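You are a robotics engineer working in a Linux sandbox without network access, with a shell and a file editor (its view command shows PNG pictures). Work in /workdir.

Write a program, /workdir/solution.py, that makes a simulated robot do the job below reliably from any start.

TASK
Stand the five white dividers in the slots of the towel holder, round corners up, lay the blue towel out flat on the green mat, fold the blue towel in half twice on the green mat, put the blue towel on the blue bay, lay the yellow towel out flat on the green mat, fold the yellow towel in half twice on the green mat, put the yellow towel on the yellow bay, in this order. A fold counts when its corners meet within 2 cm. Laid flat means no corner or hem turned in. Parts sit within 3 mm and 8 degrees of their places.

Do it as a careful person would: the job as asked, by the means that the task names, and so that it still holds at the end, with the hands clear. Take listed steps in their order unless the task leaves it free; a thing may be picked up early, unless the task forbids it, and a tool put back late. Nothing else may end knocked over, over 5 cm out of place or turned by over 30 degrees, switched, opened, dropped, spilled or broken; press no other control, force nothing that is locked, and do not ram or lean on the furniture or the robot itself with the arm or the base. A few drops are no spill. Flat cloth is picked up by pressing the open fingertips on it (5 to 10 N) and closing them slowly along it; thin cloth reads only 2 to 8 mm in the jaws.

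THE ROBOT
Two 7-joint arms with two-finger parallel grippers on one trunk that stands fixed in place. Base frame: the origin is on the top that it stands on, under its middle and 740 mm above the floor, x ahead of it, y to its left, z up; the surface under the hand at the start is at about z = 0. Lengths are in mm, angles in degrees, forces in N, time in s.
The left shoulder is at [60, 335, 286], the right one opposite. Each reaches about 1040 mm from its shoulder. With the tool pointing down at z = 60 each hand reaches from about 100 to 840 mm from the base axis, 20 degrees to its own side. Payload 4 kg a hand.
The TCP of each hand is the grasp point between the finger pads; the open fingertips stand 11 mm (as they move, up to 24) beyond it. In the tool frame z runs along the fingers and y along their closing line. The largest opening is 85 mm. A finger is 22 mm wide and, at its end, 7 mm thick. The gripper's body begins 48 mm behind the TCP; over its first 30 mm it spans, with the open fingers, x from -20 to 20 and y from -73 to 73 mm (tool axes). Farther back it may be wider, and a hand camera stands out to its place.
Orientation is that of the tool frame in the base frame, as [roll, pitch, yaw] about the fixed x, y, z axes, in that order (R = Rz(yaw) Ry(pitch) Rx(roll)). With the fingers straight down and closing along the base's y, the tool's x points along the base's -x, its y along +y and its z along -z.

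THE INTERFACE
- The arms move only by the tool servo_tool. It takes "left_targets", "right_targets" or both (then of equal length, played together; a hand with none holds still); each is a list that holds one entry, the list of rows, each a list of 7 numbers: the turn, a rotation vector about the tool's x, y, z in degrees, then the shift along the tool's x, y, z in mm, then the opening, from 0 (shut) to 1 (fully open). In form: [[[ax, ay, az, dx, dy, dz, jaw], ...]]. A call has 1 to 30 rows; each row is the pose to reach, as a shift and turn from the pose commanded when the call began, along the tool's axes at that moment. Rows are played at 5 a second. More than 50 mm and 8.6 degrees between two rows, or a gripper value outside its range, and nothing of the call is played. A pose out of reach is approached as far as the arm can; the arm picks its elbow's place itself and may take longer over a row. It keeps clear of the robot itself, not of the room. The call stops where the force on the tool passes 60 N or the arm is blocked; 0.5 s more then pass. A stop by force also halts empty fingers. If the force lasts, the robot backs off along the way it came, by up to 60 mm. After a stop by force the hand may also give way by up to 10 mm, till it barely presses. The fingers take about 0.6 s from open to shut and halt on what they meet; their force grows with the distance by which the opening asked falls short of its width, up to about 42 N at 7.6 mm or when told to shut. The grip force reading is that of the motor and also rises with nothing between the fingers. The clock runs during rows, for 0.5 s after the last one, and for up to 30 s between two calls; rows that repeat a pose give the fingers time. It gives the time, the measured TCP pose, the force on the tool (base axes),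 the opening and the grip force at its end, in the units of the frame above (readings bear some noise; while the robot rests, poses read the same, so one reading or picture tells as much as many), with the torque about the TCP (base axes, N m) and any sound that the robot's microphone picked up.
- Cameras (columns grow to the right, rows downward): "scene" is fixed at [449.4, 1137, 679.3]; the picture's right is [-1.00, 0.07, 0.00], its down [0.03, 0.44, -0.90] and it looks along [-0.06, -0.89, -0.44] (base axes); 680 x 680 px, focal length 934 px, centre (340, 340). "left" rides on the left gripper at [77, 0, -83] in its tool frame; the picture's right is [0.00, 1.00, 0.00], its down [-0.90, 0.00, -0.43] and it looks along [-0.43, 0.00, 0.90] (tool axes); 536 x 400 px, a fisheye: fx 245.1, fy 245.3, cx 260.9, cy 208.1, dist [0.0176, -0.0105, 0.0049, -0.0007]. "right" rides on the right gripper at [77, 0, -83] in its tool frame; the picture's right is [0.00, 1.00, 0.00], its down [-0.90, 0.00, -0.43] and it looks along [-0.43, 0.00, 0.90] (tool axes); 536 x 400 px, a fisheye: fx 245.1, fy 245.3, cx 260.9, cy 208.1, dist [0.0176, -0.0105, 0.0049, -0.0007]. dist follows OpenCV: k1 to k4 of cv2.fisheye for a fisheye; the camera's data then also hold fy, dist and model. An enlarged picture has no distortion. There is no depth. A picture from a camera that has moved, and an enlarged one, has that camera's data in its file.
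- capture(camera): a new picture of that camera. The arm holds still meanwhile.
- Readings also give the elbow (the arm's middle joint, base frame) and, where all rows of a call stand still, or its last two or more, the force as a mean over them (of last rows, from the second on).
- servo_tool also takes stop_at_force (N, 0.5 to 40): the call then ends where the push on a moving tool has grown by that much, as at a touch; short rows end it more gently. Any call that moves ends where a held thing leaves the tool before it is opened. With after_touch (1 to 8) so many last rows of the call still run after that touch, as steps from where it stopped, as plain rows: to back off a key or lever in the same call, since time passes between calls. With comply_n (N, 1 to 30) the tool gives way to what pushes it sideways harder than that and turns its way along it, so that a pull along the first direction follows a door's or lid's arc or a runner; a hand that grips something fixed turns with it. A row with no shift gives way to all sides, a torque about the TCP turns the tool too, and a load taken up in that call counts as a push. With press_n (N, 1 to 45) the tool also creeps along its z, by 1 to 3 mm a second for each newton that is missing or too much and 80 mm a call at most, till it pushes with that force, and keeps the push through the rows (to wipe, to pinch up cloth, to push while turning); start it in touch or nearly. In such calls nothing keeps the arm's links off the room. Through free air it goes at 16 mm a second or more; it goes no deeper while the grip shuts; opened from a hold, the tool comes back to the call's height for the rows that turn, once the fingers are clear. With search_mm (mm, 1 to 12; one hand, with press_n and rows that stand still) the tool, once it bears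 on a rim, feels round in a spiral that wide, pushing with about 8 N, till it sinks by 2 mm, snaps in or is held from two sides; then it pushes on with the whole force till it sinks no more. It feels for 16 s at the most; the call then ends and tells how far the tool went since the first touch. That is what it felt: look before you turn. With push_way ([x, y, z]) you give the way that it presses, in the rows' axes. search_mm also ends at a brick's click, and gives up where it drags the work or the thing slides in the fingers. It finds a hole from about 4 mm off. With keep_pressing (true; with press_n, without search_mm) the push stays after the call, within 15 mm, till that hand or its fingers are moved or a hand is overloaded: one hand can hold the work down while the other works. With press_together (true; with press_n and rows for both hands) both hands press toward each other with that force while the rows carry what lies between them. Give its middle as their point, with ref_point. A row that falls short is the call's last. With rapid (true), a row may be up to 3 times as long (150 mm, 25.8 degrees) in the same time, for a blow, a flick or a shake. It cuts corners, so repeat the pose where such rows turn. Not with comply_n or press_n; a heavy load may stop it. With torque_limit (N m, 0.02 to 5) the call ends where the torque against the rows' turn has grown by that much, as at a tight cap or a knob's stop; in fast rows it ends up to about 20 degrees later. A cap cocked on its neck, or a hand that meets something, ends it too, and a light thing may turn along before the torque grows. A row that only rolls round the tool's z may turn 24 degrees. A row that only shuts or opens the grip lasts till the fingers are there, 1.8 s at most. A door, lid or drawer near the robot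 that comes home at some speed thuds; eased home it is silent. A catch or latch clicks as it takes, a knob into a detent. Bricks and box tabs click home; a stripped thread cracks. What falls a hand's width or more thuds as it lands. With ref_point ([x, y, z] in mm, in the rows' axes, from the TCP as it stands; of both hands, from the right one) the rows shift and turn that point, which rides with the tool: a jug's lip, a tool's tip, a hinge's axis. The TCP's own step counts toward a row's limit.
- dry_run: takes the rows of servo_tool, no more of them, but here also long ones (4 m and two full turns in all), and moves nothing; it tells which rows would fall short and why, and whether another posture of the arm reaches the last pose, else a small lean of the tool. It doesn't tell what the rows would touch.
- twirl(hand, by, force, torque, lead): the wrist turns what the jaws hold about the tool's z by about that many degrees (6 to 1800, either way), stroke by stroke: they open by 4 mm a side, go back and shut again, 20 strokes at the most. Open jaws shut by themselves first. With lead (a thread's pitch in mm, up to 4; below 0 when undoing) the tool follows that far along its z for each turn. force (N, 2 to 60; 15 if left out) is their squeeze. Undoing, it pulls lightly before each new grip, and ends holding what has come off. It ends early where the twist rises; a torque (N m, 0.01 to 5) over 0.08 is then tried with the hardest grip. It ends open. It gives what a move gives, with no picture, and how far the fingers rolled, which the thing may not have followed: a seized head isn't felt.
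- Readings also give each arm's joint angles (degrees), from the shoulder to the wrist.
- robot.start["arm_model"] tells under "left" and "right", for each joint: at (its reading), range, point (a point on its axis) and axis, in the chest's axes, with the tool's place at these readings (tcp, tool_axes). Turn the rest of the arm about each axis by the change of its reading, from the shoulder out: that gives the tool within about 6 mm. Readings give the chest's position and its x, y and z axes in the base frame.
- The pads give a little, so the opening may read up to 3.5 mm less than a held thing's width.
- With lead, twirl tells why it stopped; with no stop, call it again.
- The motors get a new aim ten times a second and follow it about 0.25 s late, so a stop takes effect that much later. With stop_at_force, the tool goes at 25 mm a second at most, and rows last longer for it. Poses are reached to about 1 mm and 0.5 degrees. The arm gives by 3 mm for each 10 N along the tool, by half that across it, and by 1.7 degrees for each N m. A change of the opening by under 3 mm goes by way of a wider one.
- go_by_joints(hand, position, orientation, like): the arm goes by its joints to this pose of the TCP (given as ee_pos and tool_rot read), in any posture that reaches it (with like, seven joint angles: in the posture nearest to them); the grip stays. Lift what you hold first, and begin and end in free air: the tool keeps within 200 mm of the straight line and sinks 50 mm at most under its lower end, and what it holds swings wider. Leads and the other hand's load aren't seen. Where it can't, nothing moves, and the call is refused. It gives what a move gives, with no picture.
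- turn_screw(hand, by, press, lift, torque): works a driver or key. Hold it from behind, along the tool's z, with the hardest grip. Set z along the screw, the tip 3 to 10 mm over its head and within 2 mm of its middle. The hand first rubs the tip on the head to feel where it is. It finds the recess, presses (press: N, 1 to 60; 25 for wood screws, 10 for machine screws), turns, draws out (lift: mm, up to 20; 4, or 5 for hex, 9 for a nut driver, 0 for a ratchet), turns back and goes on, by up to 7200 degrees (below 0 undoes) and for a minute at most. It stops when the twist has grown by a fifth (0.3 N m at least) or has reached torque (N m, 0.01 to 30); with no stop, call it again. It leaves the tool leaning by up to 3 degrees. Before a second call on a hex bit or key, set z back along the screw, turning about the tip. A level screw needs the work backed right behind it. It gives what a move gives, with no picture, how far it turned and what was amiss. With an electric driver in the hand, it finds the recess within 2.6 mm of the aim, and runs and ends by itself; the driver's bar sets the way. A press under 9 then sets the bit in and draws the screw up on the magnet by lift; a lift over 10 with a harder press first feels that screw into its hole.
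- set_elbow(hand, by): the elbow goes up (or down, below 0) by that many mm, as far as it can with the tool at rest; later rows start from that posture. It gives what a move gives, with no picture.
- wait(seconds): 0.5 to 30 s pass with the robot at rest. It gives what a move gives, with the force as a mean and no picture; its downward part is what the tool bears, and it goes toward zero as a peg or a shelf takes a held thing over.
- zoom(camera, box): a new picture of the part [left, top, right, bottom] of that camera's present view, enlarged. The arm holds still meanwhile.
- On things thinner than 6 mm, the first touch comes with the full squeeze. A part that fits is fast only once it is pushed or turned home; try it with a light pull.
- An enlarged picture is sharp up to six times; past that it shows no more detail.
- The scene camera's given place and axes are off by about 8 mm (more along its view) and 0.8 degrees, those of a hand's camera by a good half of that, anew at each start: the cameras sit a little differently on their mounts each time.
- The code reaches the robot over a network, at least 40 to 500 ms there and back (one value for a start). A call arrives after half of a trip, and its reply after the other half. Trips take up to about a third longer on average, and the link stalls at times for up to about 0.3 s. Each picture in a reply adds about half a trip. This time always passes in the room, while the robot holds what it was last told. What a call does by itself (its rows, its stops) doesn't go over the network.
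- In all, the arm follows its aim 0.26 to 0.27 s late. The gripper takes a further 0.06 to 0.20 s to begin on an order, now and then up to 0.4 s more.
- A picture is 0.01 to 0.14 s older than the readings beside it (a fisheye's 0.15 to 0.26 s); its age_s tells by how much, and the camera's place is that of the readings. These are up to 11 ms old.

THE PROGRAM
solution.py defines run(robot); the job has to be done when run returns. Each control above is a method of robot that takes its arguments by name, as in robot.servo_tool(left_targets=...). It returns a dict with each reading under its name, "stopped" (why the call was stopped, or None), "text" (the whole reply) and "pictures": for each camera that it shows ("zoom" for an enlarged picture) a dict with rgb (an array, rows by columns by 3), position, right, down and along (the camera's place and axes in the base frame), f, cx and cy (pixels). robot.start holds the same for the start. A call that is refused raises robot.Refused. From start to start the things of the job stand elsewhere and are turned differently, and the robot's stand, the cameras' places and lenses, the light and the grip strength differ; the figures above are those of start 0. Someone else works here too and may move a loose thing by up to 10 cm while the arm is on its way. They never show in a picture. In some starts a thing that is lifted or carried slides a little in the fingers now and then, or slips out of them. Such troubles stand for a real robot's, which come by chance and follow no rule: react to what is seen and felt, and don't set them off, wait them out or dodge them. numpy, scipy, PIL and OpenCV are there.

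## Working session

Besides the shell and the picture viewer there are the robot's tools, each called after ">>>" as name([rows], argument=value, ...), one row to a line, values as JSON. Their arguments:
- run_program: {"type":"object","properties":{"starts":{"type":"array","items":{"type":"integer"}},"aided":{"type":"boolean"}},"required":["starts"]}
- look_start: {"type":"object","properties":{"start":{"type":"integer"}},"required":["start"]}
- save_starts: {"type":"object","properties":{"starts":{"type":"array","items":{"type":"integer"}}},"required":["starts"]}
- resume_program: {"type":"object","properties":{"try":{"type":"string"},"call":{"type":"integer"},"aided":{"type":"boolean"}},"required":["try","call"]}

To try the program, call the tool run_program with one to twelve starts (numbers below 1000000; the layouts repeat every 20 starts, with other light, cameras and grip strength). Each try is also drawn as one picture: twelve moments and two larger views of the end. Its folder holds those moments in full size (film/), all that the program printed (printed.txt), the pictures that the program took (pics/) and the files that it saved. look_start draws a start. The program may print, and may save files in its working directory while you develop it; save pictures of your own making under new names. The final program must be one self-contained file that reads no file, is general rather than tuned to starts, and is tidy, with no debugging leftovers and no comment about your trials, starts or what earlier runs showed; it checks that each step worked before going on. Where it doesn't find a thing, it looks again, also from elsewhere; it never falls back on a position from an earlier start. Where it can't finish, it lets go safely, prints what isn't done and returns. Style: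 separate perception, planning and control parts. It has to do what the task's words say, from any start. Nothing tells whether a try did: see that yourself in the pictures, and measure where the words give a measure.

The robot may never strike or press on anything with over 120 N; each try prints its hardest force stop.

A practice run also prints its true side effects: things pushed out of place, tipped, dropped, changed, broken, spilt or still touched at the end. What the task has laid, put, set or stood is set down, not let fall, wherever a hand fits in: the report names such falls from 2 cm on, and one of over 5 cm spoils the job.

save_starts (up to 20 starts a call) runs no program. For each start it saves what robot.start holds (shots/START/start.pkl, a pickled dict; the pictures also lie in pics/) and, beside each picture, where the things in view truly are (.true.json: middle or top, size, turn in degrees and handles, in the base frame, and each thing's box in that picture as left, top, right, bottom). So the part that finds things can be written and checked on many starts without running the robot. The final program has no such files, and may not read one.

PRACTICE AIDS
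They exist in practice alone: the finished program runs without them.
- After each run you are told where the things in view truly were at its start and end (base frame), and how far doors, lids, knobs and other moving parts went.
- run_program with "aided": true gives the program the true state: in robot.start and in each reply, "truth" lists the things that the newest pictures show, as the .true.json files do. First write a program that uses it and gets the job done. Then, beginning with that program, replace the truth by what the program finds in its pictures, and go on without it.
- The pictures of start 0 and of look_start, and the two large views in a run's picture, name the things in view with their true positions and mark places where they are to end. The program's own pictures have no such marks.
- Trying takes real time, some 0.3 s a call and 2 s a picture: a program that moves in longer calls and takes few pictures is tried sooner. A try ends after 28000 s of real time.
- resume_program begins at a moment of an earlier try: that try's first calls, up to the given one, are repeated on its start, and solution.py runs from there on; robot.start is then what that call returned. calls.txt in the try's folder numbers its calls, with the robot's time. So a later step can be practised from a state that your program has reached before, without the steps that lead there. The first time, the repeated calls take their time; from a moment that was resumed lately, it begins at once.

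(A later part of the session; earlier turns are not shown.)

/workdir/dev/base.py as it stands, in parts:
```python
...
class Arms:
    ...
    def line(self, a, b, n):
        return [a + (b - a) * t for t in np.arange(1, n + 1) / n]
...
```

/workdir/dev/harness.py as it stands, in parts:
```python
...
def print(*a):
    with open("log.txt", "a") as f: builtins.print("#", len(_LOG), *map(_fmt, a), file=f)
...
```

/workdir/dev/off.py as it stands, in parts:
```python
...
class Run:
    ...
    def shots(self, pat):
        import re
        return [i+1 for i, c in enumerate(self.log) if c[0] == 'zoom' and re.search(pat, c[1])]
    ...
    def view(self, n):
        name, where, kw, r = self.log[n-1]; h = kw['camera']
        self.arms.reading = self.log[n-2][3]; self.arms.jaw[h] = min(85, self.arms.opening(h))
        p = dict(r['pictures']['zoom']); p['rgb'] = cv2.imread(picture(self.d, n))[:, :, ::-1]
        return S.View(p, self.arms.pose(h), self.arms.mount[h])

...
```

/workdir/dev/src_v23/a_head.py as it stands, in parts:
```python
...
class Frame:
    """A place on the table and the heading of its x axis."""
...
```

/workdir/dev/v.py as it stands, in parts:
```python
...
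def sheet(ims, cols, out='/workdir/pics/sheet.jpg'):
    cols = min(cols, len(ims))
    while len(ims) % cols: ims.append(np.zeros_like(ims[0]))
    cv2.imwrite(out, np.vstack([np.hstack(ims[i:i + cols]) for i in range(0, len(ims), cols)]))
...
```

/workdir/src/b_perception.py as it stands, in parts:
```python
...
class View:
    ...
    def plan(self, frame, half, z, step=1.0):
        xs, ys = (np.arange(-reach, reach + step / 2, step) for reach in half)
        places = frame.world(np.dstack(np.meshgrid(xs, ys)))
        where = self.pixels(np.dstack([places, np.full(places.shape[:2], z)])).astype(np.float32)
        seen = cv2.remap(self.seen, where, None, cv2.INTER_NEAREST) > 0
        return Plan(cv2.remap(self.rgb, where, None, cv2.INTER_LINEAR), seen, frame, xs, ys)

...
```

View /workdir/pics/sheet.jpg

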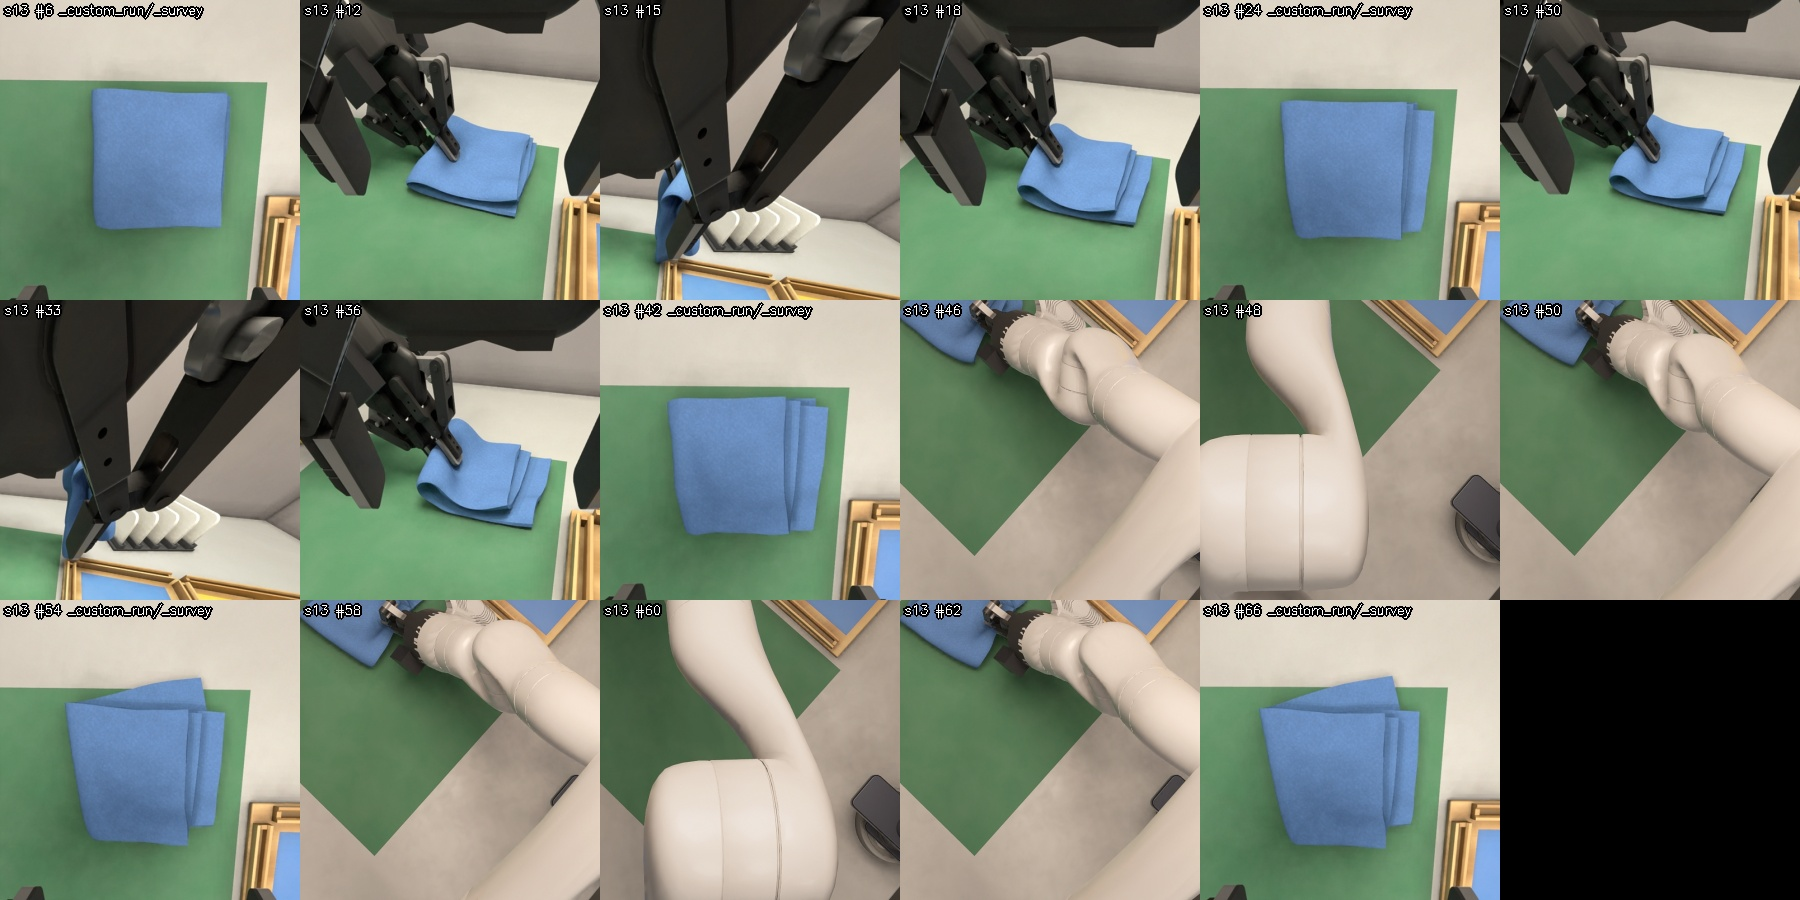

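```bash
cd /workdir && python3 - <<'E'
import sys; sys.path.insert(0,'/workdir/dev')
from off import *
r=Run('045','9')
ims=[cv2.imread(sorted(glob.glob('runs/045_start9/film/*'))[8])]
print(ims[0].shape)
ims[0]=cv2.resize(ims[0],(600,600))
for n in (r.shots('.')[1], r.shots('find_holder')[0]):
    v=r.view(n); p=v.plan(Frame(np.array([200.,-200.])),(300,300),0.0)
    im=np.ascontiguousarray(p.rgb[::-1,:,::-1].clip(0,255).astype(np.uint8))
    for x in range(0,601,100): cv2.line(im,(x,0),(x,600),(0,0,255),1); cv2.line(im,(0,x),(600,x),(0,0,255),1)
    cv2.circle(im,(100,100),5,(255,0,0),-1)
    ims.append(im[:600,:600]); print(v.eye)
cv2.imwrite('pics/sheet.jpg',np.hstack(ims))
E
```

```text
(400, 640, 3)
[ 440.6 -302.9  483.8]
[ 439.1 -300.   450.1]
```

View /workdir/pics/sheet.jpg

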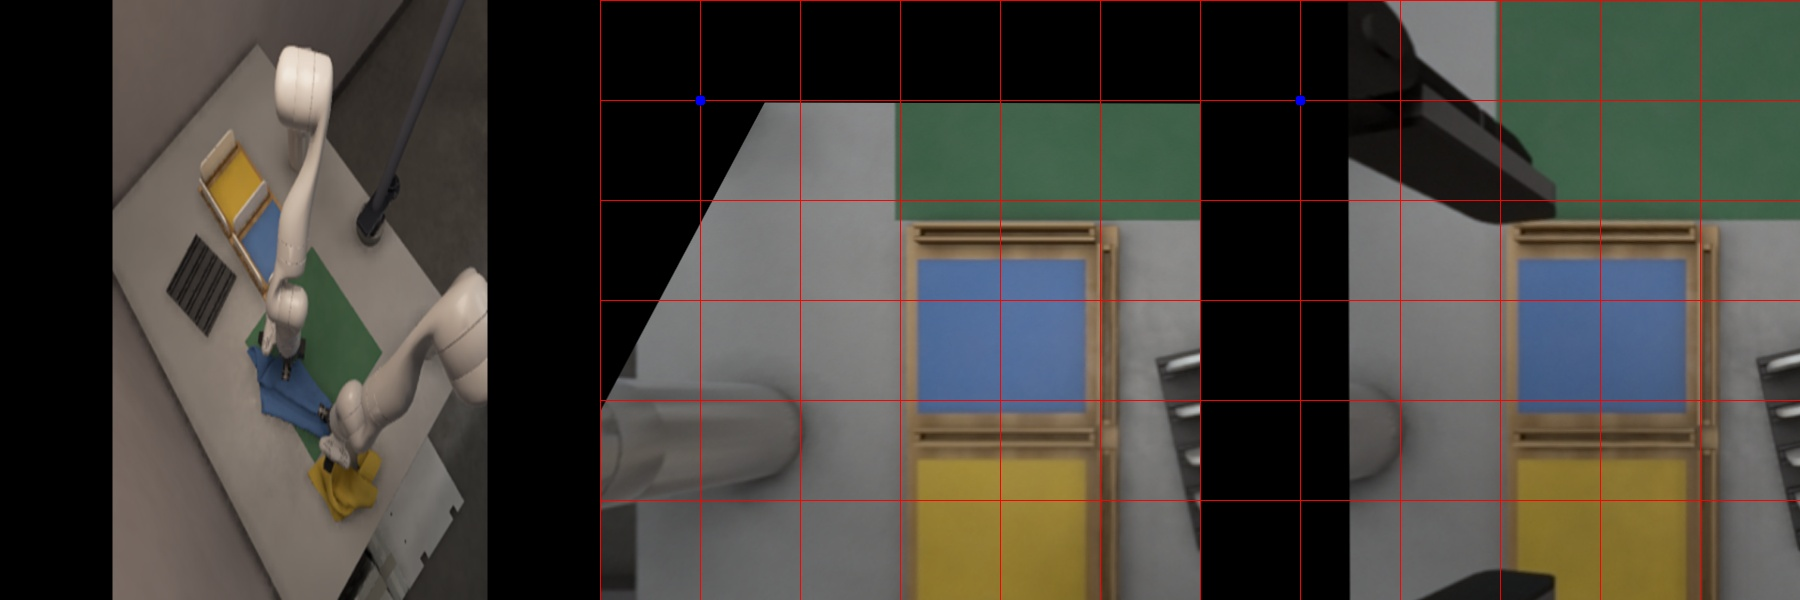

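```bash
cd /workdir && wc -l src/*.py && cat src/a_head.py src/e_job.py
```

```text
  141 src/a_head.py
  366 src/b_perception.py
  203 src/c_planning.py
  124 src/d_control.py
  424 src/e_job.py
 1258 total
"""Stand five dividers in the towel holder, then spread, fold and put away two towels.

Parts: geometry, perception (pictures to places), planning (places to hand paths), control (paths
to the robot) and the job that ties them together. Lengths are in mm, angles in degrees, forces in N.
"""
from contextlib import suppress
from dataclasses import dataclass
from itertools import permutations

import cv2
import numpy as np
from scipy import ndimage
from scipy.optimize import least_squares
from scipy.signal import find_peaks
from scipy.spatial.transform import Rotation
from scipy.stats import siegelslopes

# The robot.
HANDS = ("left", "right")
SIDE = {"left": 1, "right": -1}
SHOULDER = {hand: np.array([60.0, 335.0 * side, 286.0]) for hand, side in SIDE.items()}
TOOL_DOWN = np.diag([-1.0, 1.0, -1.0])
WRIST_TO_TCP = 310.0
WRIST_NEAREST = 250.0
WRIST_RANGE = 166.0
OPEN = 85.0
FINGER_THICKNESS = 7.0
TRAVEL_Z = 190.0

# The sizes of the things.
DIVIDER_LENGTH, DIVIDER_HEIGHT, DIVIDER_RADIUS = 160.0, 75.0, 16.0
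STAND_FLOOR, STAND_PITCH = 6.0, 42.0
HOLDER_FLOOR, HOLDER_RAIL = 12.0, 26.0
TOWEL_SIDE, LAYER = 278.0, 6.0

# The holder in its own frame: x runs from its open front to its back, y from yellow to blue.
BAYS = {"blue": (0.0, 98.0), "yellow": (0.0, -98.0)}
BAY_PAINT = np.array([164.0, 150.0])
BOARD_MIDDLE, BOARD_SIZE = np.array([10.0, 0.0]), np.array([208.0, 412.0])
SLOTS = ((7.0, -196.0, 0.0), (103.0, -98.0, 90.0), (7.0, 0.0, 0.0),
         (103.0, 98.0, 90.0), (7.0, 196.0, 0.0))


class Setback(Exception):
    """A step did not work out; the caller may try again."""


# ---------------------------------------------------------------------------------------------
# Geometry
# ---------------------------------------------------------------------------------------------

def length(vector):
    return np.linalg.norm(vector, axis=-1)


def unit(vector):
    return vector / (length(vector)[..., None] + 1e-9)


def way(angle):
    return np.array([np.cos(np.radians(angle)), np.sin(np.radians(angle))])


def heading(vector):
    return np.degrees(np.arctan2(vector[1], vector[0]))


def nearest_angle(angle, to, period=360.0):
    return to + (angle - to + period / 2) % period - period / 2


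def box_distance(points, size):
    """Signed distance of points from the rim of a box about the origin, negative inside."""
    return (np.abs(points) - np.asarray(size) / 2).max(axis=-1)


@dataclass
class Frame:
    """A place on the table and the heading of its x axis."""
    origin: np.ndarray
    angle: float = 0.0

    @property
    def axes(self):
        return np.array([way(self.angle), way(self.angle + 90)])

    def world(self, points):
        return self.origin + np.asarray(points, float) @ self.axes

    def local(self, points):
        return (np.asarray(points, float) - self.origin) @ self.axes.T

    def child(self, x, y, angle=0.0):
        return Frame(self.world([x, y]), self.angle + angle)


def off_board(places, holder):
    """How far places lie outside the holder's board."""
    return box_distance(holder.local(places) - BOARD_MIDDLE, BOARD_SIZE)


# A hand's pose is an array that can be interpolated: the TCP, the yaw about the vertical (not
# wrapped, as the wrist has end stops), the lean of the fingers as a level vector, the opening.
XY, XYZ, Z, YAW, LEAN, JAW = slice(0, 2), slice(0, 3), 2, 3, slice(4, 6), 6


def pose(xy, z, yaw, jaw, lean=(0.0, 0.0)):
    return np.array([*xy, z, yaw, *lean, jaw], float)


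def altered(q, shift=(0.0, 0.0), rise=0.0, jaw=None):
    return pose(q[XY] + shift, q[Z] + rise, q[YAW], q[JAW] if jaw is None else jaw, q[LEAN])


def swing(lean):
    return Rotation.from_rotvec([lean[1], -lean[0], 0.0], degrees=True).as_matrix()


def tool_axes(q):
    return swing(q[LEAN]) @ Rotation.from_euler("z", q[YAW], degrees=True).as_matrix() @ TOOL_DOWN


def pose_from_axes(tcp, axes, yaw_near, jaw):
    fingers = axes[:, 2]
    lean = np.degrees(np.arctan2(length(fingers[:2]), -fingers[2])) * way(heading(fingers))
    yaw = heading((swing(lean).T @ axes @ TOOL_DOWN)[:, 0])
    return pose(tcp[:2], tcp[2], nearest_angle(yaw, yaw_near), jaw, lean)


def pose_with(tool_point, xy, z, yaw, jaw, lean=(0.0, 0.0)):
    """The pose that brings a point given in the tool's frame to a place."""
    q = pose(xy, z, yaw, jaw, lean)
    q[XYZ] -= tool_axes(q) @ tool_point
    return q


def tip_reach(jaw):
    """How far the fingertips stand beyond the TCP; they swing on links of 57 mm."""
    return np.sqrt(57.0 ** 2 - (jaw / 2 - 6.0) ** 2) - 32.8


# ---------------------------------------------------------------------------------------------
# The job
# ---------------------------------------------------------------------------------------------

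def lookouts(hand):
    """Places to look down from, on this hand's side of the table first."""
    return [np.array([x, y * SIDE[hand]]) for x, y in ((440.0, 300.0), (380.0, 0.0),
                                                      (600.0, 380.0), (330.0, 420.0), (600.0, 0.0))]


class Table:
    """Where the mat and the holder are; finding the mat also calibrates the hand cameras."""

    def __init__(self, arms):
        self.arms = arms
        arms.travel({h: overhead_pose(arms.mount[h], lookouts(h)[0], 480.0, 90.0 * SIDE[h], 0.0)
                     for h in HANDS})
        found = find_mat([arms.look(hand, 40.0) for hand in HANDS])
        if not found:
            raise Setback("the green mat is not in view")
        self.mat, self.mat_size = found
        for hand, other in (HANDS, HANDS[::-1]):
            views = []
            for q in calibration_poses(hand, arms.mount[hand], self.mat):
                arms.move([{hand: q, other: rest_pose(other)}])
                views.append(arms.look(hand, 38.0))
            arms.mount[hand], self.mat, self.mat_size = calibrate(views, arms.mount[hand], *find_mat(views))
            arms.rest(hand)
        self.find_holder()

    def find_holder(self):
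        self.holder = self.search("right", find_holder, "towel holder")

    def holder_stayed(self, view):
        """Refresh the holder's place from a view; False if it is not about where it was."""
        before = self.holder
        self.holder = fit_holder(view, before) or before
        return self.holder is not before and length(self.holder.origin - before.origin) < 8

    def search(self, hand, finder, name):
        for place in lookouts(hand):
            found = finder(self.arms.look_from(hand, place, 450.0, 180.0 * SIDE[hand]))
            if found:
                return found
        raise Setback(f"the {name} is not in view")


class Dividers:
    """Moves the dividers from their stand into the holder's slots with the right hand."""
    hand = "right"

    def __init__(self, arms, table):
        self.arms, self.table = arms, table
        self.places = []

    def fill(self, slot):
        """Stand a divider in a slot; one that has slipped may have landed there by itself."""
        for _ in range(8):
            try:
                divider = self._in_slot(slot) if _ else None
                if divider and self._seated(divider, slot):
                    return
                offset = self._take(divider, HOLDER_FLOOR) if divider else self._take(self._next_in_stand(), STAND_FLOOR)
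                self._insert(slot, offset)
            except Setback as setback:
                print(f"divider: {setback}")
                self.arms.go(self.hand, altered(self.arms.pose(self.hand), jaw=DIVIDER_JAW))
        raise Setback("a divider could not be stood in its slot")

    def _look_along(self, place, floor):
        self.arms.travel({self.hand: divider_pose(place.child(3.0, 0.0), floor + 72, DIVIDER_JAW)}, height=140.0)
        return self.arms.look(self.hand, 32.0)

    def _sight(self, guess, floor):
        """Look at a place from above and return the frame of the divider that stands there."""
        for _ in range(3):
            found = find_top_edge(self._look_along(guess, floor), guess, floor + DIVIDER_HEIGHT)
            if not found:
                return None
            along, across = np.abs(guess.local(found.origin))
            if along < 6 and across < 2.5 and abs(found.angle - guess.angle) < 2:
                break
            guess = found
        return found

    def _next_in_stand(self):
        for _ in range(3):
            while self.places:
                found = self._sight(self.places[0], STAND_FLOOR)
                if found:
                    self.places = [found.child(0.0, STAND_PITCH * i) for i in range(len(self.places))]
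                    return found
                self.places.pop(0)
            stand = self.table.search(self.hand, find_stand, "divider stand")
            self.places = [stand.child(0.0, STAND_PITCH * i) for i in range(-2, 3)]
        raise Setback("no divider is left in the stand")

    def _in_slot(self, slot):
        """The frame of the divider that stands in or on a slot, or None."""
        for _ in range(3):
            view = self._look_along(self.table.holder.child(*slot), HOLDER_FLOOR)
            if self.table.holder_stayed(view):
                return find_top_edge(view, self.table.holder.child(*slot), HOLDER_FLOOR + DIVIDER_HEIGHT)
            self.table.find_holder()
        raise Setback("the holder does not stay in its place")

    def _seated(self, divider, slot):
        """Whether a divider is in line with its slot and, by a light press on it, fully down."""
        arms, place = self.arms, self.table.holder.child(*slot)
        top = pose(divider.origin, HOLDER_FLOOR + DIVIDER_HEIGHT + tip_reach(0.0), place.angle - 180, 0.0)
        arms.go(self.hand, altered(top, rise=18), step=15.0)
        touched = arms.go(self.hand, altered(top, rise=-5), step=3.0, stop_at_force=3.0)
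        proud = arms.pose(self.hand)[Z] - top[Z]
        arms.go(self.hand, altered(top, rise=30))
        print("seated", place.local(divider.origin), divider.angle - place.angle, touched, proud)
        return touched and proud < 2.5 and abs(place.local(divider.origin)[1]) < 3.5

    def _take(self, divider, floor):
        """Grip and lift a standing divider; returns how far off its middle it is held."""
        arms, hand = self.arms, self.hand
        grip = divider_pose(divider, floor, DIVIDER_JAW)
        arms.go(hand, altered(grip, rise=45), step=20.0)
        if arms.go(hand, grip, step=5.0, stop_at_force=5.0):
            raise Setback("the fingers met something on their way down")
        arms.settle(hand, grip)
        arms.go(hand, *[altered(grip, jaw=0.0)] * 3)
        if not 2.0 < arms.opening(hand) < 9.0:
            raise Setback("no divider between the fingers")
        held = arms.pose(hand)
        arms.go(hand, altered(held, rise=TRAVEL_Z - held[Z]), step=20.0)
        return divider.local(held[XY])[0]

    def _insert(self, slot, offset):
        arms, hand, table = self.arms, self.hand, self.table
        for _ in range(4):
            arms.travel({hand: divider_pose(table.holder.child(*slot), TRAVEL_Z - DIVIDER_HELD, 0.0)}, step=35.0)
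            if not table.holder_stayed(arms.look(hand, 36.0)):
                table.find_holder()
                continue
            aim = table.holder.child(*slot).child(offset, 0.0)
            above = divider_pose(aim, HOLDER_RAIL + 16, 0.0)
            arms.go(hand, above, step=20.0)
            arms.settle(hand, above)
            arms.go(hand, divider_pose(aim, HOLDER_FLOOR - 5, 0.0), step=3.0, stop_at_force=5.0)
            print("seat", arms.pose(hand)[Z] - DIVIDER_HELD - HOLDER_FLOOR)
            if arms.pose(hand)[Z] - DIVIDER_HELD < HOLDER_FLOOR + 4 or self._feel_in(aim):
                arms.go(hand, *[altered(arms.pose(hand), jaw=DIVIDER_JAW)] * 2)
                return
        raise Setback("the divider does not go into its slot")

    def _feel_in(self, aim):
        """Dip one corner into the slot, slide it to the slot's end, then lower the other corner."""
        arms, hand, tilt = self.arms, self.hand, 6.0
        bottom = arms.pose(hand)[Z] - DIVIDER_HELD
        arms.go(hand, divider_pose(aim, bottom + 18, 0.0), divider_pose(aim, bottom + 18, 0.0, tilt, -5.0), step=8.0)
        arms.go(hand, divider_pose(aim, HOLDER_FLOOR - 8, 0.0, tilt, -5.0), step=3.0, stop_at_force=4.0)
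        floor = arms.pose(hand)[Z] - divider_pose(aim, 0.0, 0.0, tilt)[Z]
        arms.go(hand, divider_pose(aim, floor + 2.5, 0.0, tilt, -5.0))
        touched = arms.go(hand, divider_pose(aim, floor + 2.5, 0.0, tilt, 7.0), step=0.6, stop_at_force=1.5)
        shift = (arms.pose(hand)[XY] - divider_pose(aim, 0.0, 0.0, tilt)[XY]) @ way(aim.angle) - 0.3
        print("feel", floor, touched, shift)
        if touched:
            arms.go(hand, divider_pose(aim, floor + 2.5, 0.0, tilt, shift), divider_pose(aim, floor + 2.5, 0.0, 0.0, shift),
                    divider_pose(aim, floor - 8, 0.0, 0.0, shift), step=2.0, stop_at_force=7.0)
            print("seat2", arms.pose(hand)[Z] - DIVIDER_HELD - floor)
        return touched


class Towel:
    """Spreads one towel on the mat, folds it twice and lays it in its bay."""

    def __init__(self, arms, table, colour):
        self.arms, self.table, self.colour = arms, table, colour
        self.place = None
        self.folds = 0
        self.tugs = 0
        self.laid = False

    @property
    def work(self):
        return self.table.mat.child(10.0, 0.0)

    def finish(self):
        """Look, then take the step that the towel's state calls for, until it lies in its bay."""
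        steps = (self._fold_once, self._fold_again, self._put_away)
        for _ in range(ROUNDS):
            try:
                cloth = self._survey()
                on_mat = box_distance(self.table.mat.local(cloth.points), self.table.mat_size).max() < 12 * self.folds
                if cloth.is_neat(self.folds, self.work.angle) and (on_mat or self.folds == 2):
                    steps[self.folds](cloth)
                    self.folds, self.tugs = self.folds + 1, 0
                    if self.folds == len(steps):
                        return
                else:
                    self._spread(cloth)
            except Setback as setback:
                print(f"{self.colour} towel: {setback}")
                self._let_go()
        raise Setback(f"the {self.colour} towel could not be finished")

    def _outline(self, view):
        return find_cloth(view, self.colour, (1 + self.folds) * LAYER, self.table.holder)

    def _survey(self):
        """The towel's whole outline, seen from straight above."""
        arms, hand = self.arms, "left"
        height, spread = ((430.0, 30.0), (370.0, 28.0), (310.0, 25.0))[self.folds]
        arms.rest("right")
        cloth = None
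        for yaw, extra in ((180.0, 0.0), (180.0, 50.0), (120.0, 100.0), (230.0, 100.0)):
            if self.place is None:
                self.place = self.table.search(hand, self._outline, f"{self.colour} towel").middle
            view = arms.look_from(hand, self.place, height + extra, self.work.angle + yaw, spread + extra / 12)
            cloth = self._outline(view)
            self.place = cloth.middle if cloth else None
            if cloth and not cloth.hidden.any() and length(cloth.middle - view.eye[:2]) < 80:
                break
        if not cloth:
            raise Setback(f"the {self.colour} towel is not in view")
        return cloth

    def _pinch(self, holds, pinch):
        paths = together({hand: pinch_path(hold, pinch) for hand, hold in holds.items()})
        self.arms.travel({hand: altered(q, rise=40) for hand, q in paths[0].items()}, height=130.0)
        self.arms.move(paths[:2], step=12.0)
        self.arms.move(paths, press_n=pinch.press)
        print("pinch", [self.arms.opening(h) for h in holds])
        if not all(map(self.arms.holds, holds)):
            raise Setback("the pinch caught no cloth")

    def _let_go(self):
        """Open the hands, after trailing down on the mat whatever one of them holds aloft."""
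        arms = self.arms
        with suppress(Setback):
            aloft = [h for h in HANDS if arms.holds(h) and arms.pose(h)[Z] > 70]
            if len(aloft) == 1:
                arms.rest(*(h for h in HANDS if h not in aloft))
            if aloft:
                now = {h: arms.pose(h) for h in aloft}
                shift = self.work.origin - np.mean([q[XY] for q in now.values()], axis=0)
                onward = shift + 110 * way(self.work.angle)
                arms.travel({h: altered(q, shift) for h, q in now.items()}, height=240.0, step=25.0)
                arms.move([{h: altered(q, onward, 50 - q[Z]) for h, q in now.items()}], step=20.0)
        with suppress(Setback):
            arms.move([{h: altered(arms.pose(h), rise=8, jaw=45.0) for h in HANDS if arms.jaw[h] < 20}] * 2)

    def _spread(self, cloth):
        """One step toward a flat towel."""
        doubled = self.laid and cloth.area < 0.65 * TOWEL_SIDE ** 2
        self.folds, self.tugs, self.laid = 0, self.tugs + 1, False
        holder, tangled = self.table.holder, doubled or self.tugs > 4
        corners = [c for c in cloth.corners() if c.doubt < 2.7 and has_room(c, holder)]
        edge = free_edge(cloth, self.work.angle, holder)
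        if tangled or not (edge or corners):
            self._shake_out(cloth)
            self.tugs = 0
        elif edge:
            self._lay_flat(edge)
            self.laid = True
        else:
            self._free_an_edge(cloth, corners[0])

    def _shake_out(self, cloth):
        """Lift the towel by a pleat of its top layer, so that folds drop out and corners trail."""
        arms = self.arms
        on_top = [pose(cloth.middle, 3 * LAYER + tip_reach(jaw), 110.0, jaw) for jaw in np.r_[np.full(4, 50.0), np.linspace(50.0, 0.0, 12), 0.0]]
        arms.travel({"left": altered(on_top[0], rise=55)}, height=130.0)
        arms.go("left", on_top[0], step=12.0)
        arms.go("left", *on_top, press_n=6.0)
        if not arms.holds("left"):
            raise Setback("the pinch caught no cloth")
        self._hang_and_trail(cloth)
        self._let_go()

    def _hang_and_trail(self, cloth):
        """Let the towel hang from the left hand, then trail it down on the mat as a kite."""
        arms, track = self.arms, self.work.child(0.0, -20.0, 22.0)
        here, clear = arms.pose("left"), TOWEL_SIDE * np.sqrt(2) + 60
        yaw = track.angle + 90
        start = pose(track.world([-160, 0]), clear, yaw, 0.0)
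        arms.go("left", altered(here, rise=40), pose((here[XY] + cloth.middle) / 2, 230.0, here[YAW], 0.0),
                pose((here[XY] + track.origin) / 2, clear + 10, here[YAW], 0.0), *[start] * 5, step=30.0)
        self.place = track.world([50, 0])
        arms.go("left", pose(track.world([-130, 0]), clear - 65, yaw, 0.0),
                pose(track.world([245, 0]), 35.0, yaw, 0.0), step=25.0)

    def _free_an_edge(self, cloth, corner):
        """Hung from a corner and a point beside the opposite one, the towel lets one edge trail."""
        arms = self.arms
        yaw = hold_on("left", corner, 90.0, 360.0).yaw
        close_up = self._outline(arms.look_from("left", corner.origin, 235.0, yaw))
        same = [c for c in (close_up.corners() if close_up else []) if length(c.origin - corner.origin) < 25]
        if not same:
            raise Setback("the corner is not where it was")
        self._pinch({"left": hold_on("left", same[0], yaw, 360.0)}, CORNER_PINCH)
        self._hang_and_trail(cloth)
        kite = self._outline(arms.look_from("right", self.work.world([-30, -70]), 320.0, self.work.angle - 160))
        if not kite:
            raise Setback("the trailed towel is not in view")
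        rim = rim_beside_tail(kite, arms.pose("left")[XY])
        self._pinch({"right": hold_on("right", rim, -180.0)}, CORNER_PINCH)
        track = self.work.child(17.0, 20.0, 28.0)
        yaws = self._yaws_across(track)
        width = self._hang_taut(track, yaws, -60)
        arms.move([abreast(track, x, z, width, yaws) for x, z in (*TRAIL, (112, 34))], step=20.0)
        self.place = track.world([60, -30])
        self._let_go()

    def _yaws_across(self, track):
        """The hands' yaws once the line between them has been turned across a track."""
        left, right = map(self.arms.pose, HANDS)
        turn = nearest_angle(track.angle + 90 - heading(left - right), 0.0)
        return {"left": left[YAW] + turn, "right": right[YAW] + turn}

    def _hang_taut(self, track, yaws, x):
        """Lift what both hands hold and draw it taut; returns the distance between the hands."""
        arms = self.arms
        now = {h: arms.pose(h) for h in HANDS}
        edge = now["left"][XY] - now["right"][XY]
        lying = Frame(now["right"][XY] + edge / 2, heading(edge) - 90)
        slack = max(length(edge) - 20, 202.0)
        arms.move([{h: altered(q, rise=25) for h, q in now.items()},
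                   abreast(lying, 0, 200, slack, {h: q[YAW] for h, q in now.items()}),
                   *[abreast(track, x, 340, slack, yaws)] * 3], step=25.0)
        arms.move([abreast(track, x, 340, slack + 70, yaws)], step=2.0, stop_at_force=2.0)
        print("width", length(arms.pose("left")[XY] - arms.pose("right")[XY]))
        return length(arms.pose("left")[XY] - arms.pose("right")[XY]) - 3

    def _lay_flat(self, corners):
        """Take up an edge by its corners and trail the towel down on the mat."""
        arms, work = self.arms, self.work
        ahead = heading(corners["left"].origin - corners["right"].origin) - 90
        self._pinch({h: hold_on(h, corners[h], ahead + 200 * SIDE[h]) for h in HANDS}, CORNER_PINCH)
        square = {h: nearest_angle(work.angle + 90, yaw, 180.0) for h, yaw in self._yaws_across(work).items()}
        yaws = {h: square[h] + 15 * SIDE[h] for h in HANDS}
        width = self._hang_taut(work, yaws, -60)
        ends = {}
        for hand in HANDS:
            corner = work.world(np.array([1, SIDE[hand]]) * TOWEL_SIDE / 2)
            goal = Hold(corner, heading(work.origin - corner), square[hand] + 45 * SIDE[hand])
            ends[hand] = laying_path(goal, (TOWEL_SIDE - width) / np.sqrt(2), 0) + smoothing_path(goal, 1)
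        arms.move([abreast(work, x, z, width, yaws) for x, z in TRAIL], step=20.0)
        arms.move(together(ends), step=8.0)
        self.place = work.origin

    def _fold(self, holds, goals, pinch, laid):
        """Pinch edges, carry them over to their goals and lay them down."""
        arms = self.arms
        self._pinch(holds, pinch)
        ends = {h: laying_path(goal, laid, pinch.layers) for h, goal in goals.items()}
        arms.move(together({h: arc(arms.pose(h), end[0]) for h, end in ends.items()}))
        arms.move(together(ends), step=7.0)

    def _fold_once(self, cloth):
        """Both hands carry the near corners over to the far ones."""
        quad = cloth.quad(self.work.angle)
        holds, goals = {}, {}
        for hand, near, far in (("left", 3, 2), ("right", 0, 1)):
            shift = FOLD_SHIFT * unit(quad[1] - quad[2]) + BEYOND[hand] * unit(quad[far] - quad[near])
            holds[hand] = hold_on(hand, quad_corner(quad, near), 45.0 * SIDE[hand])
            goals[hand] = hold_on(hand, quad_corner(quad + shift, far), holds[hand].yaw + 90 * SIDE[hand])
        self._fold(holds, goals, CORNER_PINCH, CORNER_LAID)
        if SKIM_FOLD:
            self.arms.move(together({h: smoothing_path(goal, 2) for h, goal in goals.items()}), step=8.0)
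        self.lower = quad
        self.place = (quad[1] + quad[2] + 2 * cloth.middle) / 4

    def _fold_again(self, cloth):
        """The left hand carries the strip's left end over to the right end of its lower layer."""
        quad = cloth.quad(self.work.angle)
        self.place = (quad[0] + quad[1] + 2 * cloth.middle) / 4
        if length(quad[1:3] - self.lower[1:3]).max() < 30:
            quad = self.lower
        start, end = (quad[far] + END_BIAS * TOWEL_SIDE / 2 * unit(quad[near] - quad[far]) for near, far in ((3, 2), (0, 1)))
        hold = hold_on("left", Frame(start, heading(end - start)), 180.0)
        self._fold({"left": hold}, {"left": Hold(end, hold.inward + 180, hold.yaw)}, END_PINCH, END_LAID)

    def _put_away(self, cloth):
        """Carry the folded towel by all layers of its open edge and trail it into its bay."""
        arms, hand = self.arms, "right"
        arms.rest("left")
        box, size = bounding_box(cloth.points, self.work.angle + STACK_WAY)
        hold = hold_on(hand, box.child(-size[0] / 2, STACK_BIAS), STACK_WAY - 270.0)
        self._pinch({hand: hold}, STACK_PINCH)
        depth = STACK_PINCH.depth
        hang = size[0] - depth + 25
        arms.go(hand, hold.finger_at(1, depth + 10, 55, 0.0, STACK_PINCH.lean), hold.finger_at(1, hang, hang, 0.0),
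                hold.finger_at(1, hang, hang + 105, 0.0), step=15.0)
        bay = self.table.holder.child(*BAYS[self.colour])
        goal = Hold(bay.world([0.0, STACK_BIAS]), bay.angle, hold.yaw + nearest_angle(bay.angle - hold.inward, -135.0))
        arms.go(hand, *[goal.finger_at(1, BAY_TOUCH, hang + 105, 0.0)] * 3, step=25.0)
        arms.go(hand, goal.finger_at(1, BAY_TOUCH, HOLDER_FLOOR + hang, 0.0), step=18.0)
        arms.go(hand, goal.finger_at(1, BAY_TOUCH, HOLDER_FLOOR + hang - 15, 0.0),
                goal.finger_at(1, BAY_TOUCH - 35, HOLDER_FLOOR + hang - 40, 0.0),
                goal.finger_at(1, BAY_END, HOLDER_FLOOR + BAY_Z, 0.0), step=9.0)
        arms.go(hand, *[goal.finger_at(1, BAY_END + x, HOLDER_FLOOR + z, jaw) for x, z, jaw in RELEASE], step=5.0)
        view = arms.look_from(hand, bay.origin, 330.0, bay.angle - 180, 24.0)
        top = HOLDER_FLOOR + 4 * LAYER + tip_reach(0.0)
        pat = pose(bay.world([-62.0, STACK_BIAS - 4]), top, goal.yaw, 0.0)
        arms.travel({hand: altered(pat, rise=40)}, height=130.0)
        arms.go(hand, altered(pat, rise=-10), step=5.0, stop_at_force=4.0)
        arms.go(hand, *[pose(bay.world([x, y]), top + z, goal.yaw, 0.0) for x, y, z in ((-62, STACK_BIAS, 0), (-80, 68, 0), (-100, 68, 0), (-100, 68, 40))], step=7.0)
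        view = arms.look_from(hand, bay.origin, 330.0, bay.angle - 180, 24.0)


def run(robot):
    arms = Arms(robot)
    table = Table(arms)
    dividers = Dividers(arms, table)
    try:
        for slot in SLOTS:
            dividers.fill(slot)
    except Setback as e:
        print("GAVE UP", e)
    for colour in COLOURS:
        try:
            Towel(arms, table, colour).finish()
        except Setback as e:
            print("GAVE UP", e)
            break
    arms.rest(*HANDS)
COLOURS = ("blue", "yellow")
ROUNDS = 14
```

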